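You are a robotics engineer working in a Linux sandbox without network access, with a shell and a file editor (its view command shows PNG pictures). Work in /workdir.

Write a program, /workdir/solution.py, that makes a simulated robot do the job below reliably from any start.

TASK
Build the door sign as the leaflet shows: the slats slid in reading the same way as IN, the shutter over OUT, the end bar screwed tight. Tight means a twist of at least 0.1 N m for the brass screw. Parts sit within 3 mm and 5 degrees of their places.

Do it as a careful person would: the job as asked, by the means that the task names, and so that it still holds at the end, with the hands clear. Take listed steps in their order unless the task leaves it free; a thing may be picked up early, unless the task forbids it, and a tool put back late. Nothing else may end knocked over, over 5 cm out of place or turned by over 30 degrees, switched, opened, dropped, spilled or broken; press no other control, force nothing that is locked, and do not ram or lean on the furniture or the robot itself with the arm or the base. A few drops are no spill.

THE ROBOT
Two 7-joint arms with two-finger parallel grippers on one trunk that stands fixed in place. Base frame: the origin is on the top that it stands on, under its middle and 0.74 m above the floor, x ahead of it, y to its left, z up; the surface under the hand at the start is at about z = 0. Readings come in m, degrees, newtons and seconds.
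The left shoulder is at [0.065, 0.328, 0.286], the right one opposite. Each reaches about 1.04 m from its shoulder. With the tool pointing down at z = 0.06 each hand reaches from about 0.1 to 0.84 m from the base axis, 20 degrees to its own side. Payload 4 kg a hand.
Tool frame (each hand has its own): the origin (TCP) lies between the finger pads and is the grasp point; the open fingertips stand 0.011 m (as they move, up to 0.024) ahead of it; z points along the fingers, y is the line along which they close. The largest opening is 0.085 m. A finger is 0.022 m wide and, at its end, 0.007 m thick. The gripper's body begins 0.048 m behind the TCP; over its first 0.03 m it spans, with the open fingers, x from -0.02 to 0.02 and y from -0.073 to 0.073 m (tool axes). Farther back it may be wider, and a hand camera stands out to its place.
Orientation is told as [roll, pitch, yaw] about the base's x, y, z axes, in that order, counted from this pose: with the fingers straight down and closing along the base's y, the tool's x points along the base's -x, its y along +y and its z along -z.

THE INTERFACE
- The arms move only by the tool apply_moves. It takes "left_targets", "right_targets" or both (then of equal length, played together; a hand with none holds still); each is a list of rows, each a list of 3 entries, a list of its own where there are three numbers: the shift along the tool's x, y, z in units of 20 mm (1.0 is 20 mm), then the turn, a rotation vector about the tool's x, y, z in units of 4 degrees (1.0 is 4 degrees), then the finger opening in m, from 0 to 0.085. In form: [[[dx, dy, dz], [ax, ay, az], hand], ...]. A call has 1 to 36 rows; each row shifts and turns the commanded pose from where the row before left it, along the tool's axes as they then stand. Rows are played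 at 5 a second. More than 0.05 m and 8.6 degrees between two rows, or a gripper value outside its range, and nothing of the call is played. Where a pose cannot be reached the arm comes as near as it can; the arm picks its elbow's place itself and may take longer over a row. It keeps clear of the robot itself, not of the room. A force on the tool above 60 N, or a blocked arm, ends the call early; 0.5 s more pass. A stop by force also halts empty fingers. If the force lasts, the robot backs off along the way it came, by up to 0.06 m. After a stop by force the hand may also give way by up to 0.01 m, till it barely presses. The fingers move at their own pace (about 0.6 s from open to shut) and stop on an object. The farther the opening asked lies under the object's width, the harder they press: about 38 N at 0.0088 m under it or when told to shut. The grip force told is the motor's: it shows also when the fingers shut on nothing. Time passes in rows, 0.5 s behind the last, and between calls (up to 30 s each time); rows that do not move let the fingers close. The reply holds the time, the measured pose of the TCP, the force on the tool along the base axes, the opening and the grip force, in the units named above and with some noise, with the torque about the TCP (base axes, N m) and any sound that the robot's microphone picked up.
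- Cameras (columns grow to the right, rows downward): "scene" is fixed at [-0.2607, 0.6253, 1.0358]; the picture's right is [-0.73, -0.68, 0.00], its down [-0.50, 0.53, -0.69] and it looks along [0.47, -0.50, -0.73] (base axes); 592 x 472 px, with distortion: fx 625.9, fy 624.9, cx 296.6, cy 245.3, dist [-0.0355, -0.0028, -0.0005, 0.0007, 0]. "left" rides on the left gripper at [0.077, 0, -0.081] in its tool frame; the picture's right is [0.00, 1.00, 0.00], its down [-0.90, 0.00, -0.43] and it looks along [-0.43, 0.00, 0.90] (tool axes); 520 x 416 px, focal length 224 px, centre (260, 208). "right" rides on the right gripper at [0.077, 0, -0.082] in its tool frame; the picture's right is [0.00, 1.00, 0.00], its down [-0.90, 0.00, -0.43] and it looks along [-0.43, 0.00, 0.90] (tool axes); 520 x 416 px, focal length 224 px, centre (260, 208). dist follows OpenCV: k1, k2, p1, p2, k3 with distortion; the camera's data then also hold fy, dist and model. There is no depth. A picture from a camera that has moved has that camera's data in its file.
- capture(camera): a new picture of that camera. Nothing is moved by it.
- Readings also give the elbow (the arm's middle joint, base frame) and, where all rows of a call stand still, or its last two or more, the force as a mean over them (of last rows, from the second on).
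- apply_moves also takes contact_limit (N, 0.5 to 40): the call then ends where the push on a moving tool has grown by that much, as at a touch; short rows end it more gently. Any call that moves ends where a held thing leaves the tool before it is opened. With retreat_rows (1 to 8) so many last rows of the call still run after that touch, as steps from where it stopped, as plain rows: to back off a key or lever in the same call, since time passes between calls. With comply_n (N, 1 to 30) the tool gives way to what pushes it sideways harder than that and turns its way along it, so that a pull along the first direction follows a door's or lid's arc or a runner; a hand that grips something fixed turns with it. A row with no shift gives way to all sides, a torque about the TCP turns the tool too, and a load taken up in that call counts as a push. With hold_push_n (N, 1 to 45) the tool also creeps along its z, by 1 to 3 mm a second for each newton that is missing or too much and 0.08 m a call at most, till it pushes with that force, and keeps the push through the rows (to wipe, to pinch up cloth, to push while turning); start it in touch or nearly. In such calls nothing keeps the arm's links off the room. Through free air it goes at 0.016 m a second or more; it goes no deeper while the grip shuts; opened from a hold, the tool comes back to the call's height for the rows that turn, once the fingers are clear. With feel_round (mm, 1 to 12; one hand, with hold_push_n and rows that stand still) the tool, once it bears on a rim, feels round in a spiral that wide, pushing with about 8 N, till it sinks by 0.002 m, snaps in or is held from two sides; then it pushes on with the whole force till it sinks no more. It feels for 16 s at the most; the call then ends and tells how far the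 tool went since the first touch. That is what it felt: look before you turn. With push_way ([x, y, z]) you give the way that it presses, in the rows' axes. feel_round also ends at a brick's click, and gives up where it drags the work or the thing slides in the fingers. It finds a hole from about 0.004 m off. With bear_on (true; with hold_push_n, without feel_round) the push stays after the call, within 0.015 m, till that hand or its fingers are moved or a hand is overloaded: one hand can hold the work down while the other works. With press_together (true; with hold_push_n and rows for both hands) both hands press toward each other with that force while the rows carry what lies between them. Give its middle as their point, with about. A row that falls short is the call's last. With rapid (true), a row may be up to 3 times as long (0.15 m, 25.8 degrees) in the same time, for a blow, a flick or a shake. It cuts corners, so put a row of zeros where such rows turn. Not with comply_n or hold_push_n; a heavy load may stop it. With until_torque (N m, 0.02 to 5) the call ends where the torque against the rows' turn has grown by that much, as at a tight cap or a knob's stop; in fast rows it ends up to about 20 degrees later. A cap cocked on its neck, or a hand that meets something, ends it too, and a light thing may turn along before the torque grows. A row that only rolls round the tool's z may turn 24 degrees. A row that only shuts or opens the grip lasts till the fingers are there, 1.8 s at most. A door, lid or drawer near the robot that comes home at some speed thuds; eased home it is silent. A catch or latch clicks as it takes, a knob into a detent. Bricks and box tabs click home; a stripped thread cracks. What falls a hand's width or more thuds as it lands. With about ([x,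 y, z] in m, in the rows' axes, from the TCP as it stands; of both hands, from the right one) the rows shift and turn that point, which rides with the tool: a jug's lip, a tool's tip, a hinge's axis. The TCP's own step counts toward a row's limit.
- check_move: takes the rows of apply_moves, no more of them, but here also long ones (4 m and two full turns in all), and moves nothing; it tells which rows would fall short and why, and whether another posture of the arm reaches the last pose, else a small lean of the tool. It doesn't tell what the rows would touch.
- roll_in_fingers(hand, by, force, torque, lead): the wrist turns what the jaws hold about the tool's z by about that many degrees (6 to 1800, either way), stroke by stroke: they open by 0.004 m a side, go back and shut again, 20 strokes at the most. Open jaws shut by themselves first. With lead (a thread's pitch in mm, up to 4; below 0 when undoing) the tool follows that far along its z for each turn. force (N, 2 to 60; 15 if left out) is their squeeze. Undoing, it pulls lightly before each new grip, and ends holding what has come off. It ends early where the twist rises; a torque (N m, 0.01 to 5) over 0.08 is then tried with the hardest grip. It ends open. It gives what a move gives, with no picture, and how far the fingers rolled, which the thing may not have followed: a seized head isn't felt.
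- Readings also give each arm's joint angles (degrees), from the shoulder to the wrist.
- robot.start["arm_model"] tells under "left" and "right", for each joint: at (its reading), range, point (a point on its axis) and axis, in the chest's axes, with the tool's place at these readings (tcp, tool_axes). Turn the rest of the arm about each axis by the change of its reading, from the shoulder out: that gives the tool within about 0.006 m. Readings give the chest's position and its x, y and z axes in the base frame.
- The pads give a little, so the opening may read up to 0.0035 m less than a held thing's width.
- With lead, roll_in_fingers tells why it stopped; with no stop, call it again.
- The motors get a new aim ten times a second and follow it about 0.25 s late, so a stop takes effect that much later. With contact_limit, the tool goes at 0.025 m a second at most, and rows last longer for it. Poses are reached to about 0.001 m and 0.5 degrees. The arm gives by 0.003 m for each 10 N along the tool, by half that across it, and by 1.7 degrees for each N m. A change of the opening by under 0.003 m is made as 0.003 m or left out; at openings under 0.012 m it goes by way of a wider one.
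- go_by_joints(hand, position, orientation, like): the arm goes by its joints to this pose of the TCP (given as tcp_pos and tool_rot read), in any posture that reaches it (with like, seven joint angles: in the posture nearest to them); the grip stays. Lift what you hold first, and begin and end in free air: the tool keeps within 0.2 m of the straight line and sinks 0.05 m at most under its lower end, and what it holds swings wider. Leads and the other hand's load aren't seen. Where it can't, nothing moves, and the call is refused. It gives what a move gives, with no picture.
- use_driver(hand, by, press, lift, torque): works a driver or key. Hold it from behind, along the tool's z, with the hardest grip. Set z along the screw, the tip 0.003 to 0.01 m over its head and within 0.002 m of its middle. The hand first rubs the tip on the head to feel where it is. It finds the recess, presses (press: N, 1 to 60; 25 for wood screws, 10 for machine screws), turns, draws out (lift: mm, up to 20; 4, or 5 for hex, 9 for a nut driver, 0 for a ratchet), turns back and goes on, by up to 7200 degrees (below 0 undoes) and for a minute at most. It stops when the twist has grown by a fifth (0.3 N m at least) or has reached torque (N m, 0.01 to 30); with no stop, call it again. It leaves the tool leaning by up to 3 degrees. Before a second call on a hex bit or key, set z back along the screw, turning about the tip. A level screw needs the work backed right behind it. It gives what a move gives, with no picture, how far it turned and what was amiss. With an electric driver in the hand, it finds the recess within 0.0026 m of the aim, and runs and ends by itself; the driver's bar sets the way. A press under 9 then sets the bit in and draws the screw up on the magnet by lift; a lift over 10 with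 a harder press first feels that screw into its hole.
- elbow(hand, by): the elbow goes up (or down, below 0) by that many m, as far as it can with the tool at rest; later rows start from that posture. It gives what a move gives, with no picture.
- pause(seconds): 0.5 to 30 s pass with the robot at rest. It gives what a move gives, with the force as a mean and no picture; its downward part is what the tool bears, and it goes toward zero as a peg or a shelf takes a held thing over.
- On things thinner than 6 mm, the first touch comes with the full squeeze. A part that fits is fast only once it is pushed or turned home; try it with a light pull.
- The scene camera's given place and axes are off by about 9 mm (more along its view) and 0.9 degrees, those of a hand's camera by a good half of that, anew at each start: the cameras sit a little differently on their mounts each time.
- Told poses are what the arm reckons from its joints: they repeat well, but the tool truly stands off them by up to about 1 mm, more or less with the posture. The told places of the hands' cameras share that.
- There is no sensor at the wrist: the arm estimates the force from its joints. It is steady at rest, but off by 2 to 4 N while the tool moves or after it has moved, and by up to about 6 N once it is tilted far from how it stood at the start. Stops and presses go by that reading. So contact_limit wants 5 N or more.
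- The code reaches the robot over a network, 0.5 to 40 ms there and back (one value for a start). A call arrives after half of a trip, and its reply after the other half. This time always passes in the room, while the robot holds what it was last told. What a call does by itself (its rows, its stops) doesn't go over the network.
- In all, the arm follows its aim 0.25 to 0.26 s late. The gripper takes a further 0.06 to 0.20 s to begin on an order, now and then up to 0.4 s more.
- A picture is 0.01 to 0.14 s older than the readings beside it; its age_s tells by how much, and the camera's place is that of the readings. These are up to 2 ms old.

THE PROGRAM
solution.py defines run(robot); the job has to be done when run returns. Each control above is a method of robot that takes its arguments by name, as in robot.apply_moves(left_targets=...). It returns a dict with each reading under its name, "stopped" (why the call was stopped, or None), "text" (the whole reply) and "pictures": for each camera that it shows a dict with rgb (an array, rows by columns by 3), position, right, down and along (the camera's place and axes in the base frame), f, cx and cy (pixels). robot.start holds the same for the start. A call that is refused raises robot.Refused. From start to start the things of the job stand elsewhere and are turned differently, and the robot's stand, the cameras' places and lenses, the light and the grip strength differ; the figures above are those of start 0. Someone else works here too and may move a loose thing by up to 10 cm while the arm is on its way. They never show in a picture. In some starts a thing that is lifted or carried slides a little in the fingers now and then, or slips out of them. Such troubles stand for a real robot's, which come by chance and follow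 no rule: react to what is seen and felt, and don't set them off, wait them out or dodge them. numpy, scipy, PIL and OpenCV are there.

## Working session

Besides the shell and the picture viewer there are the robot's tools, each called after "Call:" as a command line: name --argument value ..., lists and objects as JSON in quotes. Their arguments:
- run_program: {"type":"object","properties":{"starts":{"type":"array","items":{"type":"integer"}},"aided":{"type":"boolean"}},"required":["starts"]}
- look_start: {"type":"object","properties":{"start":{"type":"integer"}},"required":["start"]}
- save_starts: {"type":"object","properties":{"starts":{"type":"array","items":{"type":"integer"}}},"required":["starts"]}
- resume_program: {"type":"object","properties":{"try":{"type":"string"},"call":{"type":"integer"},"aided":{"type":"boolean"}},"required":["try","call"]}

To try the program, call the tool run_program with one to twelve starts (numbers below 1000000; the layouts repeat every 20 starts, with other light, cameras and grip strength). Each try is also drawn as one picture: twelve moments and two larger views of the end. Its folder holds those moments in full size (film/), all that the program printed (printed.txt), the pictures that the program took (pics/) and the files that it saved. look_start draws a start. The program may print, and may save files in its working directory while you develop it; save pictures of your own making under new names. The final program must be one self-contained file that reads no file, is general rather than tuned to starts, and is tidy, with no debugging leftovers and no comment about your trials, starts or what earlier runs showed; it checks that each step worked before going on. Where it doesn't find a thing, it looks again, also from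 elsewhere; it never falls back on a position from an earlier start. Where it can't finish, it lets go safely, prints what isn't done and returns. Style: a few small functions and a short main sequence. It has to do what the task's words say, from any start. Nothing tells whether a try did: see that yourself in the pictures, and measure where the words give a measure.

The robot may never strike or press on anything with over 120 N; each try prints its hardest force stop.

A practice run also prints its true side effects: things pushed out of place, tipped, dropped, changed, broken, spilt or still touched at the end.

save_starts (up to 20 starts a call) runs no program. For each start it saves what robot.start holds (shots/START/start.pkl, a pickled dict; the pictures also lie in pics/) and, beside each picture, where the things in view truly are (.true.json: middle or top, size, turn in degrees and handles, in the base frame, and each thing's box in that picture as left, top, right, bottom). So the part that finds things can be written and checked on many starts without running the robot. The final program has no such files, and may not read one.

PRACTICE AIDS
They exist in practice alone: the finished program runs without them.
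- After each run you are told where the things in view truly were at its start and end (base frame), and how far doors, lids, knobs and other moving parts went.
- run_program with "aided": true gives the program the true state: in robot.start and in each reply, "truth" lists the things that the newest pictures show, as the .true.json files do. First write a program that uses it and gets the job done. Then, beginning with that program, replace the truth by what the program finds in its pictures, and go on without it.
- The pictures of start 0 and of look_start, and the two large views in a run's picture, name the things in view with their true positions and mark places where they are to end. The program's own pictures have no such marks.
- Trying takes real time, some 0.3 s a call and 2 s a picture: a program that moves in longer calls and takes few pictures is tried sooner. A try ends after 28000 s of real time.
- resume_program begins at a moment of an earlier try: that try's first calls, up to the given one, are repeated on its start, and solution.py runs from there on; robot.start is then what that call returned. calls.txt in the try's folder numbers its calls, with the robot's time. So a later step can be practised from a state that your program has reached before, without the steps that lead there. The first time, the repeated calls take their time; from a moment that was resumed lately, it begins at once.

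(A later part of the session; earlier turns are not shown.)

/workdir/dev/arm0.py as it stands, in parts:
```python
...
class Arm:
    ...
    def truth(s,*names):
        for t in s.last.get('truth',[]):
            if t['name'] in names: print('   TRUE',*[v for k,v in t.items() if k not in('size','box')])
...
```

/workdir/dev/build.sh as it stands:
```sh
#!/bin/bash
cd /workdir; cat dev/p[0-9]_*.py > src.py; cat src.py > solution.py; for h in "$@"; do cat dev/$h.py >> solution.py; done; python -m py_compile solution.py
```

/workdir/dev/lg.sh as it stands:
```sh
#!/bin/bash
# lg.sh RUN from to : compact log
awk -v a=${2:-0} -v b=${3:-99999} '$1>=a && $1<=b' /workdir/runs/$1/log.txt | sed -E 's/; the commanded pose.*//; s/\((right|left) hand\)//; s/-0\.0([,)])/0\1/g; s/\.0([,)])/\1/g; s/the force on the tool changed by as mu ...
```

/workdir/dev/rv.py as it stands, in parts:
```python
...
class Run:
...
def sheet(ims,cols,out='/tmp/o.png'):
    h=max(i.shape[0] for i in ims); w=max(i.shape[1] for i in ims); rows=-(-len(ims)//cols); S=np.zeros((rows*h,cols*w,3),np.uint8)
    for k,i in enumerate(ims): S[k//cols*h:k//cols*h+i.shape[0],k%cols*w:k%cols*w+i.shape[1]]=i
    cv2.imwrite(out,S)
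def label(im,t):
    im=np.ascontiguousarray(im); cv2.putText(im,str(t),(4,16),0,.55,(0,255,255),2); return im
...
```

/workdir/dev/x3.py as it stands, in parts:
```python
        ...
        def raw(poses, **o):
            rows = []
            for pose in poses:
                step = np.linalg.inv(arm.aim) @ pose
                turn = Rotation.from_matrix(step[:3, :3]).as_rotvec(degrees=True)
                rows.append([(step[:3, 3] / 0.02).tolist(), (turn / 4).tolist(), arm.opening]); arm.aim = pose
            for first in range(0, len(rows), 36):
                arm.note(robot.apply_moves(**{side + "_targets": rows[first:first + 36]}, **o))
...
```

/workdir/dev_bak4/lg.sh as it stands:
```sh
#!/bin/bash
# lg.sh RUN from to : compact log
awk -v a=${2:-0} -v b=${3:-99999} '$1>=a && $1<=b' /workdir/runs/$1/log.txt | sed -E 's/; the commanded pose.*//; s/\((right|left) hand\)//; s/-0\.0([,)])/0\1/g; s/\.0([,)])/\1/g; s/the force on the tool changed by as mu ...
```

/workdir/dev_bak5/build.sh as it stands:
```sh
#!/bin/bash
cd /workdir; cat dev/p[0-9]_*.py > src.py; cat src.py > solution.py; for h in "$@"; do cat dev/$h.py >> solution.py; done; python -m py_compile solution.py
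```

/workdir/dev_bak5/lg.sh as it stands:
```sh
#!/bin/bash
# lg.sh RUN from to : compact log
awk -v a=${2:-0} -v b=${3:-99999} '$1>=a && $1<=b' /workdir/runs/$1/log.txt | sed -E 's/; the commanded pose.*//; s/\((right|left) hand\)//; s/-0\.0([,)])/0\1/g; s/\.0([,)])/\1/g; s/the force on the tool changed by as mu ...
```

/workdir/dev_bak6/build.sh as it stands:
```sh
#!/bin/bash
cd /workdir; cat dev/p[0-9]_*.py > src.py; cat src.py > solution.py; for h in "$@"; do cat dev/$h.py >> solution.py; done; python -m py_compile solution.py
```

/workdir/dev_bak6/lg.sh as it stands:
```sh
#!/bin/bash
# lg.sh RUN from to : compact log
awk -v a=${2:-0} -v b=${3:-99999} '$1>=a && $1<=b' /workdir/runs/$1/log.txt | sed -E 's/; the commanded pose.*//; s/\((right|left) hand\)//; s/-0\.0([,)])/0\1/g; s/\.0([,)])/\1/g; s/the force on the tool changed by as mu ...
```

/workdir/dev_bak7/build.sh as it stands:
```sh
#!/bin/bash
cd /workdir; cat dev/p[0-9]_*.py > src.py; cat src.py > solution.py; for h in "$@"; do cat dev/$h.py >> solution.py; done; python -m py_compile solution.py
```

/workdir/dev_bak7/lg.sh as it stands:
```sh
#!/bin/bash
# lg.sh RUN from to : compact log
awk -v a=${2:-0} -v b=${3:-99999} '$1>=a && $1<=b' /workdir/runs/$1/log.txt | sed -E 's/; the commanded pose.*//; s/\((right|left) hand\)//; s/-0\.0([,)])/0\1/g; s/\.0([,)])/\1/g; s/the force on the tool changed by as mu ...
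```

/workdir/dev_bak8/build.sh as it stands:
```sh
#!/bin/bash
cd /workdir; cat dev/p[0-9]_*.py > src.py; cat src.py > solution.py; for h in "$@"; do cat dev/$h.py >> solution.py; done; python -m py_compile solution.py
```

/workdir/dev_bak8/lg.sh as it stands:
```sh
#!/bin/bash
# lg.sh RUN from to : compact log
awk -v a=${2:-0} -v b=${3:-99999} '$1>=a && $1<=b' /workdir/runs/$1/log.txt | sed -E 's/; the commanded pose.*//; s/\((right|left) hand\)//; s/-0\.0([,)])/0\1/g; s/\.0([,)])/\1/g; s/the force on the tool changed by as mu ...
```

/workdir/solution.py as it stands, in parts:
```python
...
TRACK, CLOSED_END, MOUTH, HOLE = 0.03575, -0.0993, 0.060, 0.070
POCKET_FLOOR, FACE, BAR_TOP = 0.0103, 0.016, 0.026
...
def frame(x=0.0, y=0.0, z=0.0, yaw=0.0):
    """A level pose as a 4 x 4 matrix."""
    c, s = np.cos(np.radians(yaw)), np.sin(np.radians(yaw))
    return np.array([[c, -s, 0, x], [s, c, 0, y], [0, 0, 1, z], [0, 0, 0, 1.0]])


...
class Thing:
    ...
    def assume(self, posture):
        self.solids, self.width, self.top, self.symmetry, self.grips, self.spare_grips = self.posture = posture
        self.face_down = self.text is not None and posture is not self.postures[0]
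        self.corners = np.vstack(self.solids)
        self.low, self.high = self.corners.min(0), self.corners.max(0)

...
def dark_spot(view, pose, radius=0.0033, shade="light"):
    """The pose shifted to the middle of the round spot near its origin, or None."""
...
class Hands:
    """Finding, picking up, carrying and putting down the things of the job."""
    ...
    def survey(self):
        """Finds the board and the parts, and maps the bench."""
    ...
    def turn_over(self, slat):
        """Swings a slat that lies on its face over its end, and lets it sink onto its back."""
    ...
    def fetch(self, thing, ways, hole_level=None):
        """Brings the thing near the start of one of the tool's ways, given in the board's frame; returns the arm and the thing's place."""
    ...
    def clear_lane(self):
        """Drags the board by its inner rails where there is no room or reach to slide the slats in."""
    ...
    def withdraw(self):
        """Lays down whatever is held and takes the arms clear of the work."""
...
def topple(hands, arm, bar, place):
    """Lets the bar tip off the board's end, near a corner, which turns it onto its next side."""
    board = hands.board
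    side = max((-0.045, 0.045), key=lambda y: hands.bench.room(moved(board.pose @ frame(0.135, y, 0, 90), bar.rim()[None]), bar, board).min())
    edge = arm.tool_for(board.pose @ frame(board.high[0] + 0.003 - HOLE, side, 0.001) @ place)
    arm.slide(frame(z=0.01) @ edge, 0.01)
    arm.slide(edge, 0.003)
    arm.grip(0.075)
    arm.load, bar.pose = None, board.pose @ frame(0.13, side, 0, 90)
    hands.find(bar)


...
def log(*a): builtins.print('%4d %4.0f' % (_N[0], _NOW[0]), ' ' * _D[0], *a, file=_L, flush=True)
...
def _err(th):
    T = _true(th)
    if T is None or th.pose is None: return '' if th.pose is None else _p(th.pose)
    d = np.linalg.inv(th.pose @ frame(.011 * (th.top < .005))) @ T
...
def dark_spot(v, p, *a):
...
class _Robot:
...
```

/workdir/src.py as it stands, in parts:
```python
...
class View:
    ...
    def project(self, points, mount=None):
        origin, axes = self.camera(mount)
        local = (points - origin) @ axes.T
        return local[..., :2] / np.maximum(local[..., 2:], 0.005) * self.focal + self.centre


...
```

```bash
cd /workdir; cat dev/log.py | head -150; ls dev
```

```text
import builtins, pickle, time, traceback
_L = open('log.txt', 'w'); _T = {}; _N = [0]; _D = [0]; _V = []; _H = []; _NOW = [0]
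_NAMES = {'board': 'door sign board', 'screw': 'brass screw', 'screwdriver': 'cross screwdriver'}
def log(*a): builtins.print('%4d %4.0f' % (_N[0], _NOW[0]), ' ' * _D[0], *a, file=_L, flush=True)
def _p(p): return '(%.1f,%.1f,%.1f,%.1f%s)' % (*p[:3, 3] * 1e3, heading(p), ' p%.0f' % np.degrees(np.arcsin(p[2, 0])) if abs(p[2, 0]) > .02 else '')
def _s(x):
    if isinstance(x, (Thing,)): return x.name
    if isinstance(x, Arm): return x.side[0].upper()
    if isinstance(x, View): return 'v%d' % x.n
    if isinstance(x, Hands): return ''
    if isinstance(x, np.ndarray): return _p(x) if x.shape == (4, 4) else '' if x.size > 20 else str(np.round(x, 3).tolist())
    if isinstance(x, (float, np.floating)): return '%.4g' % x
    if isinstance(x, (list, tuple)): return '[' + ','.join(map(_s, x)) + ']' if len(x) < 5 else '[%d]' % len(x)
    return '' if callable(x) else str(x)
def _true(th):
    t = _T.get(_NAMES.get(th.name, th.name))
    if t: return frame(*t['centre'], t['yaw'] + (90 if th.name == 'end bar' else 0))
def _err(th):
    T = _true(th)
    if T is None or th.pose is None: return '' if th.pose is None else _p(th.pose)
    d = np.linalg.inv(th.pose @ frame(.011 * (th.top < .005))) @ T
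    return _p(th.pose) + ' true' + _p(d) + (' standing' if th.top > .02 else ' facedown' if th.face_down else '') + ' tilt%s' % _T[_NAMES.get(th.name, th.name)].get('tilt')
def _wrap(owner, name, enter=True, extra=None):
    f = getattr(owner, name) if owner else globals()[name]
    def g(*a, **k):
        head = name + ' ' + ' '.join(_s(x) for x in a)
        if enter: log(head)
        _D[0] += 1
        try: r = f(*a, **k)
        finally: _D[0] -= 1
        if r is not None or extra: log(name if enter else head, '->', _s(r), extra(*a) if extra else '')
        return r
    setattr(owner, name, g) if owner else globals().__setitem__(name, g)
def _inboard():
    B = _true(_H[0].board)
    return '' if B is None else ' '.join(th.name[:2] + _p(np.linalg.inv(frame(*B[:2, 3], 0, heading(B))) @ _true(th)) for th in _H[0].things[1:] if _true(th) is not None and np.linalg.norm((_true(th) - B)[:2, 3]) < .17)
def _tru(arm):
    r = arm.reply; s = ' Fz%.0f Mz%.2f tip%.1f' % (r[arm.side + '_ft_force'][2], r[arm.side + '_moment'][2], (arm.pose @ arm.held @ DRIVER_LYING)[2, 3] * 1e3)
    if 'brass screw' not in _T: return s
    B = _T['door sign board']; S = _T['brass screw']; D = _T['cross screwdriver']
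    return s + ' screw %.0f z%.0f foot %.0f' % (wrap(S['yaw'] - B['yaw']), S['centre'][2] * 1e3, D['foot_top_z'][0] * 1e3)
def _heldtrue(h, arm, v):
    T = _true(arm.load); P = arm.pose @ arm.held
    return (_s([screw_length(v) * 1e3, screw_length(arm.reference) * 1e3]) if arm.load.name == 'screw' else '') + str(np.round(creep(arm.reference, v, arm.load, arm.held), 2).tolist()) + ('' if T is None else ' true' + _p(np.linalg.inv(P) @ T) + ' tilt %s' % _T[_NAMES.get(arm.load.name, arm.load.name)].get('tilt'))
_wrap(Hands, 'close_on', False, lambda h, a, *r: 'w%.1f f%.1f' % (a.width * 1e3, a.reply[a.side + '_gripper_force']))
for _n in ('survey', 'find', 'pick', 'carry', 'lay', 'turn_over', 'fetch', 'feel', 'clear_lane'): _wrap(Hands, _n)
_wrap(Hands, 'inspect', False, lambda *a: _inboard())
_wrap(Hands, 'calibrate', True, lambda h, a: _s(a.mount * 1e3) + _err(h.board))
_wrap(Hands, 'locate', False, lambda h, v, th, *a: _err(th))
_wrap(Hands, 'confirm', False, lambda h, v, th: 's%.2f ' % _SH[-1] + _err(th))
_wrap(Hands, 'follow', False, lambda h, v: 's%.2f ' % max(_SH[-8:]) + _err(h.board) + (_tru(v[0].arm) if v[0].arm.load is h.things[6] else ''))
_wrap(Hands, 'steady', False, _heldtrue)
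_wrap(Hands, 'shift', False)
_wrap(Arm, 'untangle', False, lambda a: a.side)
_anchor = Arm.anchor
def _anchor2(a):
    q = a.reply[a.side + '_joint angles']
    if abs(q[2]) > 45 or q[5] < 0: log('posture', a.side, np.round(q).astype(int).tolist())
    _anchor(a)
Arm.anchor = _anchor2
_pa = Hands.put_aside
def _pa2(h, arm, *a):
    if arm.load: log('put_aside', arm.load.name)
    return _pa(h, arm, *a)
Hands.put_aside = _pa2
_route = Bench.route
def _route2(b, arm, goal):
    r = _route(b, arm, goal)
    if r[0].any() or r[1]: log('route', _s(r))
    return r
Bench.route = _route2
for _n in ('start_in_track', 'push_home', 'set_bar', 'lift_out', 'stand_screw', 'tighten', 'roll_down', 'topple', 'gauge_tip', 'drive', 'stroke', 'put_back'): _wrap(None, _n)
_hole = dark_spot
def dark_spot(v, p, *a):
    r = _hole(v, p, *a); log('hole', _s(v), None if r is None else _s((np.linalg.inv(p) @ r)[:2, 3] * 1e3)); return r
_SH = []; _refine = refine
def refine(*a, **k):
    r = _refine(*a, **k); _SH.append(r[1]); return r
_look = Hands.look
def _look2(h, arm):
    v = _look(h, arm); v.n = _N[0]
    _V.append(dict(n=v.n, side=arm.side, pose=arm.pose, width=arm.width, mount=arm.mount, lever=arm.lever, held=arm.held, load=arm.load and arm.load.name, truth=dict(_T), poses={t.name: t.pose for t in h.things}))
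    pickle.dump(_V, open('views.pkl', 'wb')); return v
Hands.look = _look2
_init = Hands.__init__
def _init2(h, robot): _init(h, robot); _H.append(h)
Hands.__init__ = _init2
_play = Arm.play
def _play2(arm, poses, **k):
    n0 = _N[0]; r = _play(arm, poses, **k)
    if _N[0] - n0 > -(-len(poses) // 36) and r: log('settled', _s((arm.pose - arm.aim)[:3, 3] * 1e3), np.round(arm.reply[arm.side + '_joint angles']).astype(int).tolist())
    if not r and 'torque' in str(arm.stopped): log('firm', 'w%.1f' % (arm.width * 1e3), arm.reply[arm.side + '_gripper_force'], arm.reply[arm.side + '_moment'][2])
    elif not r and 'as much as was asked' in str(arm.stopped): log('touch', arm.side[0], _s(np.round((arm.pose - poses[-1])[:3, 3] * 1e3, 1)), 'tip %.1f' % ((arm.pose[2, 3] - fingertip(arm.width)) * 1e3), 'w%.1f' % (arm.width * 1e3))
    elif not r: log('!', arm.side[0], 'wanted', _p(poses[-1]), 'at', _p(arm.pose), 'w%.1f' % (arm.width * 1e3), arm.stopped, np.round(arm.reply[arm.side + '_joint angles']).astype(int).tolist() if not arm.stopped else '')
    return r
Arm.play = _play2
class _Robot:
    def __init__(self, robot): self.r, self.start, self.Refused = robot, robot.start, robot.Refused
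    def __getattr__(self, name):
        def call(**k):
            r = getattr(self.r, name)(**k); _N[0] += 1; _NOW[0] = r.get('time', _NOW[0])
            for t in r.get('truth') or (): _T[t['name']] = t
            if name == 'roll_in_fingers': log('roll', r.get('fingers rolled'), 'xyz', r[k['hand'] + '_tcp_pos'], 'q7', r[k['hand'] + '_joint angles'][6], r['stopped'] or '', *[l for l in r['text'].split('\n') if 'sound' in l][:3])
            return r
        return call
_run = run
def run(robot):
    for t in robot.start.get('truth') or (): _T[t['name']] = t
    try: _run(_Robot(robot))
    except Exception: log(traceback.format_exc()); raise
    log('END', _inboard())
arm0.py
base.py
build.sh
c0.npy
col.py
collect.py
data.py
ed.py
ex1.py
ex2.py
fit1.py
fit2.py
geo.py
grid.py
ink.npy
ink.txt
lg.sh
log.py
mask.py
mk_ink.py
p1_arm.py
p2_see.py
p3_bench.py
p4_hands.py
p5_job.py
resume.json
resume.py
rv.py
t_bench.py
t_cal.py
t_dim.py
t_draw.py
t_fing.py
t_fp.py
t_hole.py
t_read.py
t_screw.py
t_search.py
t_var.py
v1.npy
x1.py
x2.py
x3.py
x_drive.py
```

```bash
cd /workdir; sed -n 1,60p dev/rv.py; python3 dev/rv.py 051_start7 1.5 73 76 96 99
```

```text
import pickle,glob,sys,types,json,os
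sys.path.insert(0,'/workdir')
from src import *
np.set_printoptions(suppress=True,precision=1,linewidth=200)
NAMES={'board':'door sign board','screw':'brass screw','screwdriver':'cross screwdriver'}
class Run:
    def __init__(s,name):
        s.dir='/workdir/runs/'+name; s.V=pickle.load(open(s.dir+'/views.pkl','rb'))
        s.files=[f for f in sorted(glob.glob(s.dir+'/pics/*.png'),key=lambda f:int(os.path.basename(f).split('_')[0])) if not os.path.basename(f).startswith('000_')]
        s.files=s.files[-len(s.V):]
        s.index={v['n']:i for i,v in enumerate(s.V)}
    def __getitem__(s,n):
        d=s.V[s.index[n]]; f=s.files[s.index[n]]; assert d['side'] in f
        j=json.load(open(f[:-4]+'.json')); j=j.get('camera',j) if isinstance(j.get('camera'),dict) else j
        j['rgb']=cv2.imread(f)[...,::-1].copy()
        a=types.SimpleNamespace(pose=d['pose'],width=d['width'],mount=d['mount'],lever=d['lever'],held=d['held'],side=d['side'],load=d['load'] and [t for t in things() if t.name==d['load']][0])
        v=View(a,j); v.raw=j['rgb']; v.d=d; v.n=n; v.poses=d['poses']; v.truth=d['truth']; return v
def true(v,th):
    t=v.truth.get(NAMES.get(th.name,th.name))
    return None if t is None else frame(*t['centre'][:2],max(t['foot_top_z'][0],0),t['yaw']+(90 if th.name=='end bar' else 0))
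def draw(v,solids,pose,k=2,span=3,im=None):
    im=cv2.resize(v.raw[...,::-1],None,fx=k,fy=k,interpolation=cv2.INTER_CUBIC) if im is None else im
    pts,nr=outline(v,solids,pose)
    for u in v.project(moved(pose,pts)): cv2.circle(im,tuple(int(x) for x in np.round((u+.5)*k-.5)),0,(0,0,255),-1)
    pts,nr,seen=edges(v,types.SimpleNamespace(solids=solids,marks=()),pose,span); k_=~np.isnan(seen); pts,nr,seen=pts[k_],nr[k_],seen[k_]; u=v.project(moved(pose,pts)); u=u+nr*(seen-(u*nr).sum(1))[:,None]
    for x in u: cv2.circle(im,tuple(int(y) for y in np.round((x+.5)*k-.5)),0,(0,255,0),-1)
    return im
def sheet(ims,cols,out='/tmp/o.png'):
    h=max(i.shape[0] for i in ims); w=max(i.shape[1] for i in ims); rows=-(-len(ims)//cols); S=np.zeros((rows*h,cols*w,3),np.uint8)
    for k,i in enumerate(ims): S[k//cols*h:k//cols*h+i.shape[0],k%cols*w:k%cols*w+i.shape[1]]=i
    cv2.imwrite(out,S)
def label(im,t):
    im=np.ascontiguousarray(im); cv2.putText(im,str(t),(4,16),0,.55,(0,255,255),2); return im
def hands_of(run, n):
    R=Run(run); start=int(run.split('start')[1].split('_')[0])
    first=pickle.load(open('/workdir/shots/%d/start.pkl'%(start%20),'rb'))
    h=Hands(types.SimpleNamespace(start=first))
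    k=next((i for i,v in enumerate(R.V) if v['poses']['screw'] is not None),len(R.V))
    for t in h.things:
        t.pose=R.V[k]['poses'][t.name] if k<len(R.V) else frame(*R.V[-1]['truth'][NAMES.get(t.name,t.name)]['centre'][:2],0,R.V[-1]['truth'][NAMES.get(t.name,t.name)]['yaw']+90*(t.name=='end bar'))
    h.arms=[a for a in h.arms if a.polar(h.board.pose)[0]<.85]
    views=[R[v['n']] for v in R.V[:k] if v['side'] in [a.side for a in h.arms]]
    h.bench=Bench(views,h.things,h.arms)
    last=[v for v in R.V if v['n']<=n][-1]
    if last['poses']['screw'] is not None:
        for t in h.things: t.pose=last['poses'][t.name]; t.fitted=t.pose is None
    return h
def plan_pic(h, extra=(), out='/tmp/o.png'):
    b=h.bench; im=np.dstack([255*(b.low>0)]*3).astype(np.uint8); im[b.tall<0]=(0,0,160); im=cv2.resize(im,None,fx=3,fy=3,interpolation=0)
    px=lambda p:np.round(b.cells(np.array(p))*3).astype(np.int32)
    for t in h.things:
        if t.pose is not None:
            cv2.polylines(im,[cv2.convexHull(px(moved(t.pose,t.box())))],True,(255,0,0),2); cv2.putText(im,t.name[:4],tuple(px(t.pose[:3,3]).tolist()),0,.4,(0,128,0),1)
    for p in moved(h.board.pose,LANE): cv2.circle(im,tuple(px(p).tolist()),1,(0,160,255),-1)
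    for a in h.arms:
        for r in (.05,.25,.71): cv2.circle(im,tuple(px([*a.base,0]).tolist()),int(r/b.STEP*3),(200,0,200),1)
    for P in extra: cv2.polylines(im,[cv2.convexHull(px(moved(P,h.board.box())))],True,(0,200,0),1); cv2.circle(im,tuple(px(moved(P,[.2,0,0])).tolist()),4,(0,200,0),-1)
    im=im[::-1]; cv2.imwrite(out,im[100:950,100:950]); return im
if __name__=='__main__':
    R=Run(sys.argv[1]); k=float(sys.argv[2]); ns=[int(a) for a in sys.argv[3:]]
```

View /tmp/o.png

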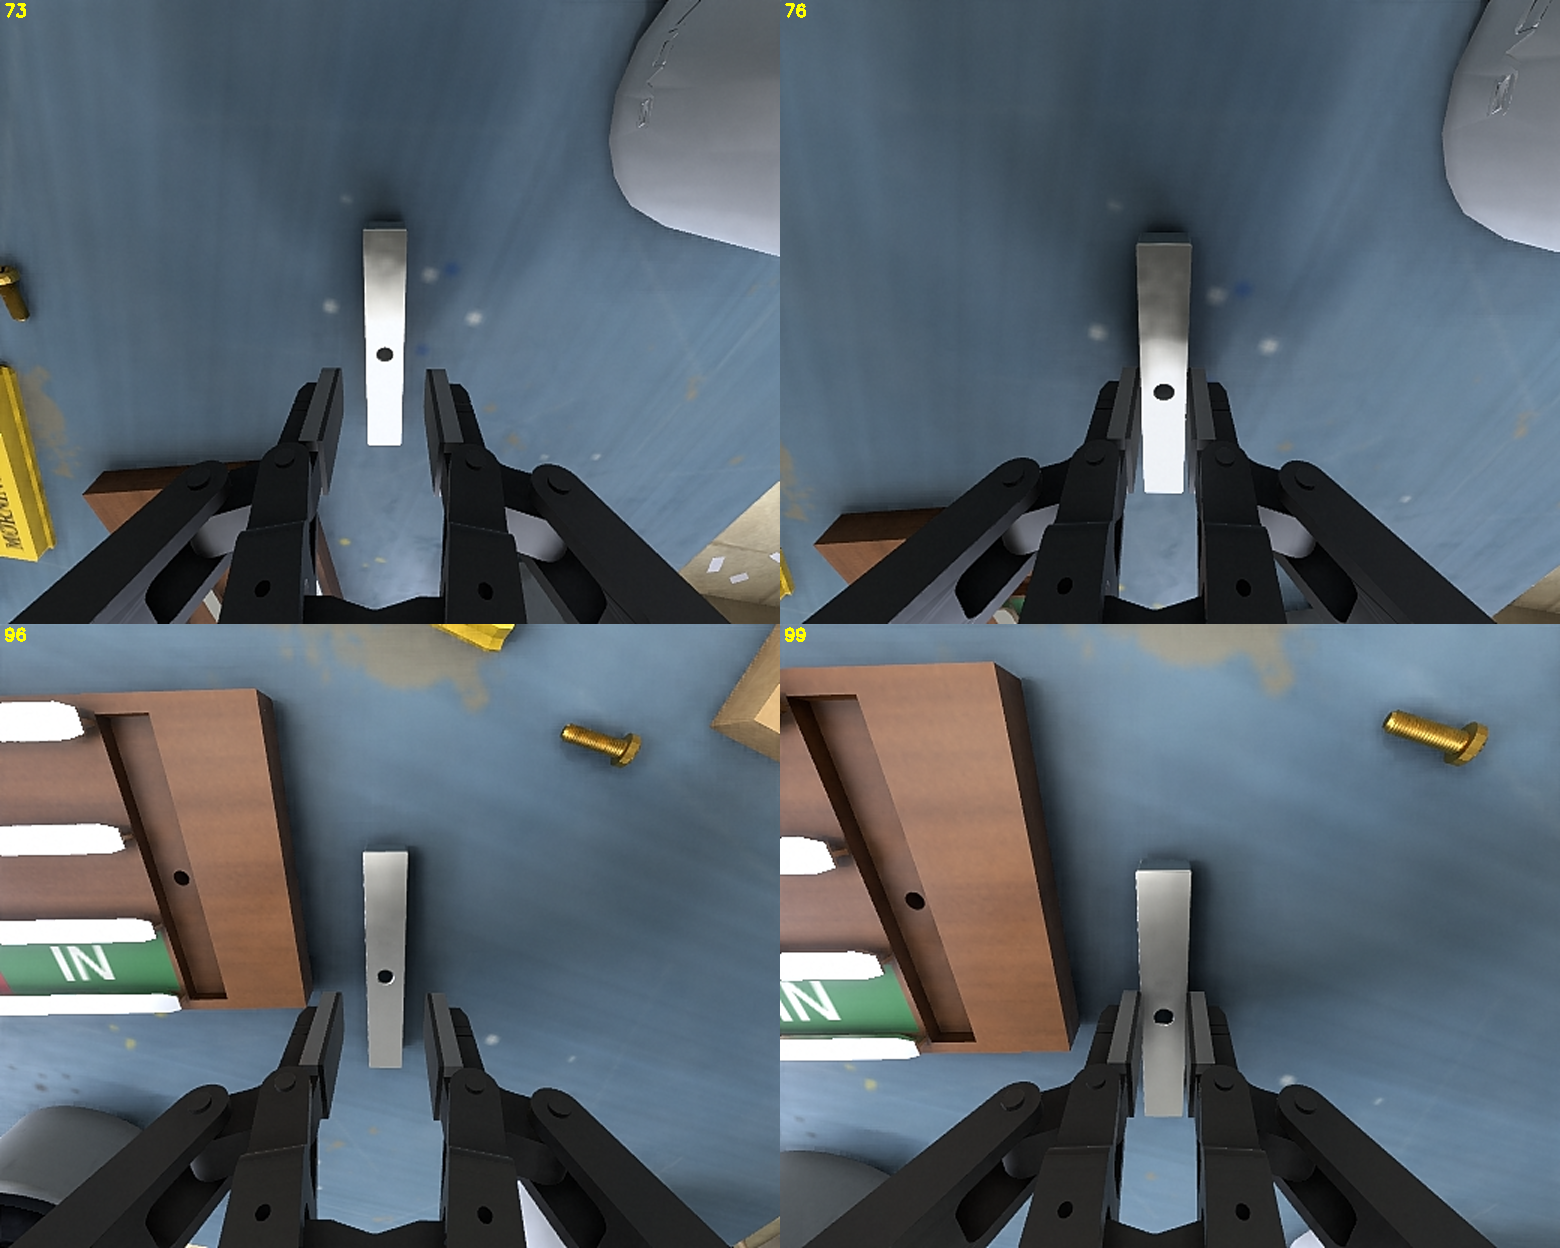

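```bash
cd /workdir; cat > /tmp/z.py <<'E'
import sys; sys.path.insert(0,'/workdir/dev')
from rv import *
ims=[]
for run,ns in (('051_start7',(76,99)),('051_start1',None),('051_start14',None),('051_start17',None)):
    R=Run(run)
    for v in R.V:
        if abs(v['width']-0.0168)<0.001 and v['load'] is None:
            V=R[v['n']]; t=V.truth['end bar']
            u=V.project(np.array([t['centre'][0],t['centre'][1],t['foot_top_z'][1]]))
            x,y=int(u[0]),int(u[1])
            if y<20 or y>390: continue
            ims.append(label(cv2.resize(V.raw[y-18:y+18,x-18:x+18,::-1],None,fx=6,fy=6,interpolation=cv2.INTER_CUBIC),'%s %d t%s'%(run[9:],v['n'],t.get('tilt'))))
sheet(ims,6)
E
python3 /tmp/z.py; ls runs/051_start7; grep -i "bar" runs/051_start7/printed.txt | head -3; ls start0 start0/pics
```

```text
calls.txt
film
film.png
log.txt
pics
printed.txt
solution.py
views.pkl
start0:
pics

start0/pics:
000_left.json
000_left.png
000_right.json
000_right.png
000_scene.json
000_scene.png
```

View /tmp/o.png

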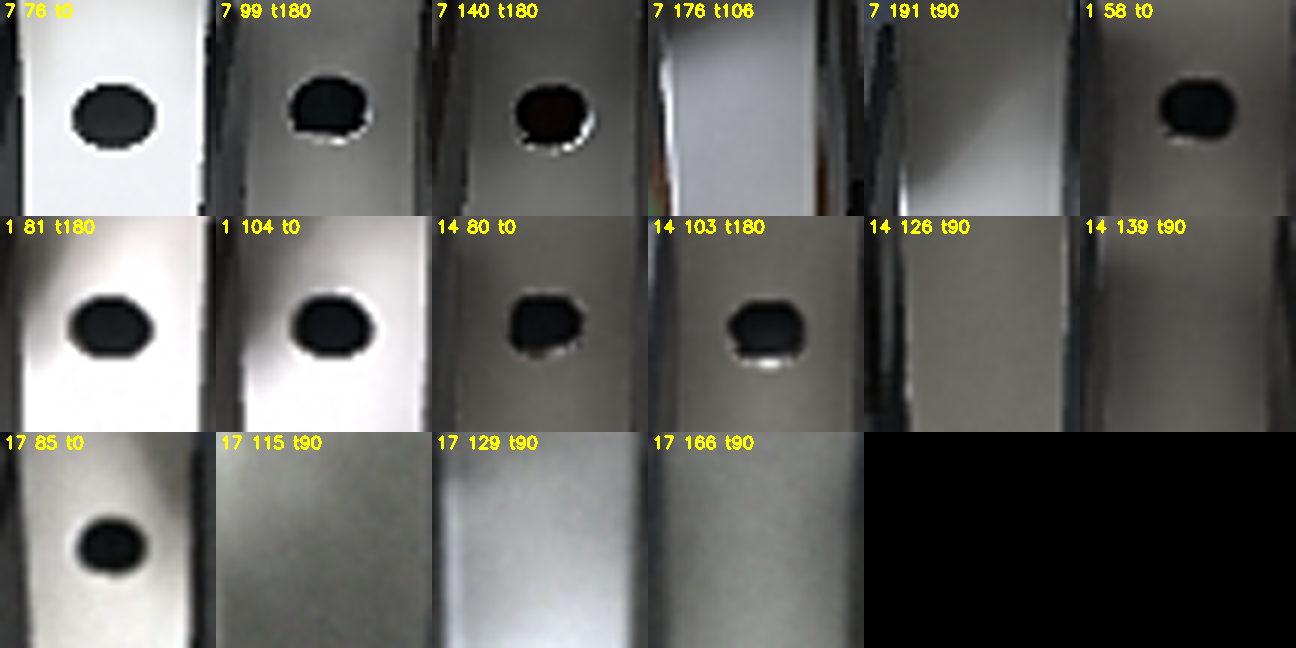

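```bash
cd /workdir; cat > dev/x2.py <<'E'


def run(robot):
    global OVER
    for t in robot.start.get('truth') or (): _T[t['name']] = t
    hands = Hands(_Robot(robot))
    _, name, hours, shutter, bar, screw, driver = hands.things
    try:
        hands.survey(); hands.clear_lane()
        ways = [[frame(HOLE, 0, FACE - 0.0003, 90) @ grip] for grip in bar.grips]
        for OVER in (0.005, 0.006, 0.007, 0.004):
            arm, place = hands.fetch(bar, ways, POCKET_FLOOR)
            log('HOLE', OVER, dark_spot(arm.reference, arm.reference.tool @ arm.held @ frame(z=bar.top)) is not None, _T['end bar'].get('tilt'))
            topple(hands, arm, bar, place)
            log('TOPPLED', _err(bar))
        for slat in (name, hours):
            up, down = slat.postures
            slat.postures = (up._replace(grips=down.grips, width=0.031), down)
            slat.assume(slat.postures[0])
            for k in range(4):
                if not slat.face_down: hands.turn_over(slat)
            log('FLIPPED', _err(slat))
            slat.postures = (up, down)
            if not slat.face_down: slat.assume(up)
            for k in range(4):
                if slat.face_down: hands.turn_over(slat)
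            log('BACK', _err(slat))
    except Exception: log(traceback.format_exc())
    hands.withdraw()
E
dev/build.sh log x2; sed -i 's/board.high\[0\] + 0.003 - HOLE/board.high[0] + OVER - HOLE/' solution.py; grep -n "OVER" solution.py
```

```text
1135:    edge = arm.tool_for(board.pose @ frame(board.high[0] + OVER - HOLE, side, 0.001) @ place)
1444:    global OVER
1451:        for OVER in (0.005, 0.006, 0.007, 0.004):
1453:            log('HOLE', OVER, dark_spot(arm.reference, arm.reference.tool @ arm.held @ frame(z=bar.top)) is not None, _T['end bar'].get('tilt'))
```

Call:
run_program --starts '[1,14,10,6]' --aided true

```text
start 1: the program ran to its end; ended at 719 s after 496 calls; force stops 0; side effects: none; picture: runs/052_start1/film.png
truly, at the start (base frame, m): door sign board middle [0.157, -0.571, 0.012], turned 113.0 degrees; name slat middle [0.436, -0.445, 0.006], turned -104.0 degrees; hours slat middle [0.306, -0.578, 0.006], turned -82.0 degrees; shutter middle [0.432, -0.586, 0.011], turned -5.0 degrees; end bar middle [0.325, -0.424, 0.008], turned 134.0 degrees; brass screw middle [0.398, -0.844, 0.004], turned -90.0 degrees; letter i middle [0.441, -0.04, 0.008], turned -110.0 degrees; steel parts dish middle [0.64, 0.08, 0.021], turned 90.0 degrees; letter a middle [0.433, 0.04, 0.008], turned -80.0 degrees; insulating tape middle [0.66, -0.09, 0.01], turned 90.0 degrees; letter e middle [0.433, -0.12, 0.008], turned -84.0 degrees; letter m middle [0.441, 0.12, 0.008], turned -95.0 degrees; letter c middle [0.441, -0.199, 0.008], turned -104.0 degrees; screw holder middle [0.418, -0.735, 0.009], turned -90.0 degrees; letter s middle [0.433, 0.2, 0.008], turned -75.0 degrees; name board middle [0.298, 0.08, 0.013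], turned -90.0 degrees
truly, at the end (base frame, m): door sign board middle [0.146, -0.666, 0.012], turned 39.0 degrees; name slat middle [0.436, -0.445, 0.006], turned -104.0 degrees; hours slat middle [0.306, -0.578, 0.006], turned -82.0 degrees; shutter middle [0.432, -0.586, 0.011], turned -5.0 degrees; end bar middle [0.218, -0.559, 0.009], turned 39.0 degrees; brass screw middle [0.398, -0.844, 0.004], turned -90.0 degrees; cross screwdriver middle [0.338, -0.293, 0.015], turned 162.0 degrees; letter l middle [0.433, 0.36, 0.008], turned -82.0 degrees

start 14: the program ran to its end; ended at 531 s after 302 calls; force stops 0; side effects: none; picture: runs/052_start14/film.png
truly, at the start (base frame, m): door sign board middle [0.191, 0.093, 0.012], turned 99.0 degrees; name slat middle [0.459, 0.156, 0.006], turned -87.0 degrees; hours slat middle [0.318, 0.07, 0.006], turned -102.0 degrees; shutter middle [0.313, -0.092, 0.011], turned 178.0 degrees; end bar middle [0.398, -0.004, 0.008], turned -8.0 degrees; brass screw middle [0.475, -0.069, 0.004], turned -26.0 degrees; letter c middle [0.441, 0.401, 0.008], turned -104.0 degrees; leaflet middle [0.609, -0.01, 0.133], turned -87.0 degrees; screw holder middle [0.418, -0.135, 0.009], turned -90.0 degrees; letter e middle [0.433, 0.48, 0.008], turned -84.0 degrees; cross screwdriver middle [0.222, 0.342, 0.015], turned -148.0 degrees; letter i middle [0.441, 0.56, 0.008], turned -110.0 degrees; insulating tape middle [0.66, 0.51, 0.01], turned 90.0 degrees; mug middle [0.65, -0.31, 0.048], turned 130.0 degrees; letter a middle [0.433, 0.64, 0.008], turned -80.0 degrees
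truly, at the end (base frame, m): door sign board middle [0.165, 0.13, 0.012], turned 25.0 degrees; name slat middle [0.459, 0.156, 0.006], turned -87.0 degrees; hours slat middle [0.406, 0.016, 0.006], turned -90.0 degrees; shutter middle [0.313, -0.092, 0.011], turned 178.0 degrees; end bar middle [0.286, 0.235, 0.008], turned 22.0 degrees; brass screw middle [0.475, -0.069, 0.004], turned -26.0 degrees; letter e middle [0.433, 0.48, 0.008], turned -84.0 degrees; letter c middle [0.441, 0.401, 0.008], turned -104.0 degrees

start 10: the program ran to its end; ended at 584 s after 312 calls; force stops 0; side effects: none; picture: runs/052_start10/film.png
truly, at the start (base frame, m): door sign board middle [0.216, 0.128, 0.012], turned 91.0 degrees; name slat middle [0.435, 0.146, 0.006], turned -86.0 degrees; hours slat middle [0.37, 0.138, 0.006], turned -84.0 degrees; shutter middle [0.269, -0.05, 0.011], turned -139.0 degrees; end bar middle [0.385, -0.08, 0.008], turned 98.0 degrees; brass screw middle [0.423, 0.008, 0.004], turned -145.0 degrees; letter c middle [0.391, 0.401, 0.008], turned -104.0 degrees; leaflet middle [0.582, 0.07, 0.133], turned -90.0 degrees; letter e middle [0.383, 0.48, 0.008], turned -84.0 degrees; screw holder middle [0.368, -0.135, 0.009], turned -90.0 degrees; insulating tape middle [0.61, 0.51, 0.01], turned 90.0 degrees; cross screwdriver middle [0.32, 0.297, 0.015], turned 179.0 degrees; letter i middle [0.391, 0.56, 0.008], turned -110.0 degrees; mug middle [0.6, -0.31, 0.048], turned 130.0 degrees; letter a middle [0.383, 0.64, 0.008], turned -80.0 degrees; steel parts dish middle [0.59, 0.68, 0.021], turned 90.0 degrees
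truly, at the end (base frame, m): door sign board middle [0.198, 0.089, 0.012], turned 31.0 degrees; name slat middle [0.445, 0.197, 0.006], turned -86.0 degrees; hours slat middle [0.144, 0.239, 0.006], turned 1.0 degrees; end bar middle [0.303, 0.202, 0.008], turned -153.0 degrees; name board middle [0.248, 0.68, 0.013], turned -90.0 degrees; letter e middle [0.383, 0.48, 0.008], turned -84.0 degrees; letter i middle [0.391, 0.56, 0.008], turned -110.0 degrees; letter c middle [0.391, 0.401, 0.008], turned -104.0 degrees; letter a middle [0.383, 0.64, 0.008], turned -80.0 degrees; cross screwdriver middle [0.347, 0.271, 0.021], turned -139.0 degrees; letter m middle [0.391, 0.72, 0.008], turned -95.0 degrees

start 6: the program ran to its end; ended at 533 s after 304 calls; force stops 0; side effects: none; picture: runs/052_start6/film.png
truly, at the start (base frame, m): door sign board middle [0.246, 0.087, 0.012], turned -43.0 degrees; name slat middle [0.494, 0.086, 0.006], turned -97.0 degrees; hours slat middle [0.412, 0.172, 0.006], turned -90.0 degrees; shutter middle [0.241, -0.11, 0.011], turned 95.0 degrees; end bar middle [0.421, -0.001, 0.008], turned -173.0 degrees; brass screw middle [0.49, -0.159, 0.004], turned 61.0 degrees; screw holder middle [0.418, -0.135, 0.009], turned -90.0 degrees; letter c middle [0.441, 0.401, 0.008], turned -104.0 degrees; leaflet middle [0.632, 0.07, 0.133], turned -90.0 degrees; letter e middle [0.433, 0.48, 0.008], turned -84.0 degrees; cross screwdriver middle [0.237, 0.31, 0.015], turned -168.0 degrees; letter i middle [0.441, 0.56, 0.008], turned -110.0 degrees; letter a middle [0.433, 0.64, 0.008], turned -80.0 degrees; insulating tape middle [0.66, 0.51, 0.01], turned 90.0 degrees
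truly, at the end (base frame, m): door sign board middle [0.154, 0.09, 0.012], turned -43.0 degrees; name slat middle [0.493, 0.087, 0.006], turned -97.0 degrees; hours slat middle [0.395, 0.032, 0.006], turned -90.0 degrees; shutter middle [0.241, -0.11, 0.011], turned 95.0 degrees; end bar middle [0.298, 0.021, 0.009], turned 138.0 degrees; brass screw middle [0.49, -0.159, 0.004], turned 61.0 degrees; cross screwdriver middle [0.237, 0.31, 0.015], turned -168.0 degrees; name board middle [0.298, 0.68, 0.013], turned -90.0 degrees; letter e middle [0.433, 0.48, 0.008], turned -84.0 degrees; letter i middle [0.441, 0.56, 0.008], turned -110.0 degrees; letter c middle [0.441, 0.401, 0.008], turned -104.0 degrees
```

```bash
cd /workdir; for r in 1 14 10 6; do echo == $r; W=170 dev/lg.sh 052_start$r 0 999 | grep -E "HOLE|TOPPLED|FLIPPED|BACK|Trace|Error|Unfinished|turn_over|File|!" ; done
```

```text
== 1
58 120 HOLE 0.005 True 0
74 139 TOPPLED (231.1,-536.7,0,130) true(-0.2,0.3,9,-1) tilt90
84 153 HOLE 0.006 False 91
97 168 TOPPLED (228.5,-548.9,0,125.5) true(0.2,0.4,9,21.5) tilt90
396 585 ! r wanted (227.4,-547.6,36.2,-54.6) at (228.8,-547.8,40.9,-54.6) w0.0 stopped in row 1 : the held thing left the tool
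493 711 Traceback (most recent call last):
== 14
81 183 HOLE 0.005 True 0
95 200 TOPPLED (283.9,234.3,0,114.7) true(-0.4,0.1,8,-179.7) tilt180
105 216 HOLE 0.006 True 180
118 233 TOPPLED (293.5,238.6,0,115.5) true(-0.3,0.7,8,0.5) tilt0
143 271 HOLE 0.007 True 0
157 288 TOPPLED (288,236.6,0,116.7) true(-0.5,0.3,8,-179.7) tilt180
167 304 HOLE 0.004 True 180
180 319 TOPPLED (286.3,235.9,0,111.9) true(-0.7,0.6,8,0.1) tilt0
180 319 turn_over name slat
203 360 turn_over name slat
222 392 turn_over name slat
239 422 turn_over name slat
256 451 FLIPPED (459.3,155.1,0,-87.5) true(-0.9,-0.3,6,0.5) tilt0
256 451 BACK (459.3,155.1,0,-87.5) true(-0.9,-0.3,6,0.5) tilt0
256 451 turn_over hours slat
279 488 FLIPPED (375.8,129.4,0,90.1) true(-0.4,-0.2,6,-0.1) facedown tilt180
279 488 turn_over hours slat
299 520 BACK (407.1,17,0,-89.7) true(1,-1.1,6,-0.3) tilt0
== 10
81 188 HOLE 0.005 True 1
98 211 TOPPLED (302.8,204.1,0,122.3) true(-0.2,-0.1,8,-0.3) tilt180
108 227 HOLE 0.006 True 180
121 244 TOPPLED (303.8,206.2,0,124.1) true(-0.2,0,8,179.9) tilt0
131 260 HOLE 0.007 True 0
144 276 TOPPLED (303.3,206.7,0,123.1) true(-1,-0.2,8,-0.1) tilt180
159 300 HOLE 0.004 True 180
175 320 TOPPLED (302.3,202.8,0,117.3) true(-1,-0.2,8,179.7) tilt0
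175 320 turn_over name slat
198 361 turn_over name slat
212 386 turn_over name slat
229 416 turn_over name slat
243 444 FLIPPED (446,196.8,0,-86.7) true(-0.3,-1,6,0.7) tilt0
243 444 BACK (446,196.8,0,-86.7) true(-0.3,-1,6,0.7) tilt0
243 444 turn_over hours slat
263 481 FLIPPED (220.3,-222.1,0,61.3) true(0,0.3,6,-0.3) facedown tilt180
263 481 turn_over hours slat
283 521 turn_over hours slat
309 570 BACK (143.8,240.2,0,0.6) true(0.2,-1.2,6,0.4) tilt0
== 6
50 104 ! l wanted (38,50.9,220,-4.5) at (38,51.1,220.2,-71.9) w85.3 None [80, 3, -15, 121, 1, 56, -23]
77 182 HOLE 0.005 True 0
90 197 TOPPLED (295.4,19.5,0,40.2) true(0.1,-0.7,8,-0.2) tilt180
100 212 HOLE 0.006 True 180
113 227 TOPPLED (295.4,18.3,0,43.8) true(0.2,-0.6,8,-179.8) tilt0
123 241 HOLE 0.007 True 0
136 257 TOPPLED (293.5,21.9,0,48.9) true(0.4,-0.3,9,166.1) tilt90
149 275 HOLE 0.004 False 90
165 295 TOPPLED (297.1,21.2,0,47.1) true(0.4,-0.8,9,-179.1) tilt90
165 295 turn_over name slat
188 336 turn_over name slat
205 363 turn_over name slat
225 394 turn_over name slat
242 425 FLIPPED (493.5,86.8,0,-96.8) true(-0.2,-0.5,6,-0.2) tilt0
242 425 BACK (493.5,86.8,0,-96.8) true(-0.2,-0.5,6,-0.2) tilt0
242 425 turn_over hours slat
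250 439 ! l wanted (412.1,103.7,49.3,90.5 p60) at (412.3,103,50.3,90.5 p60) w0.0 stopped in row 5 : the held thing left the tool
261 454 turn_over hours slat
281 489 FLIPPED (395.9,99.6,0,89.3) true(-0.6,0.9,6,-0.3) facedown tilt180
281 489 turn_over hours slat
301 522 BACK (396.1,33.1,0,-89.4) true(1,-1.1,6,-0.6) tilt0
```

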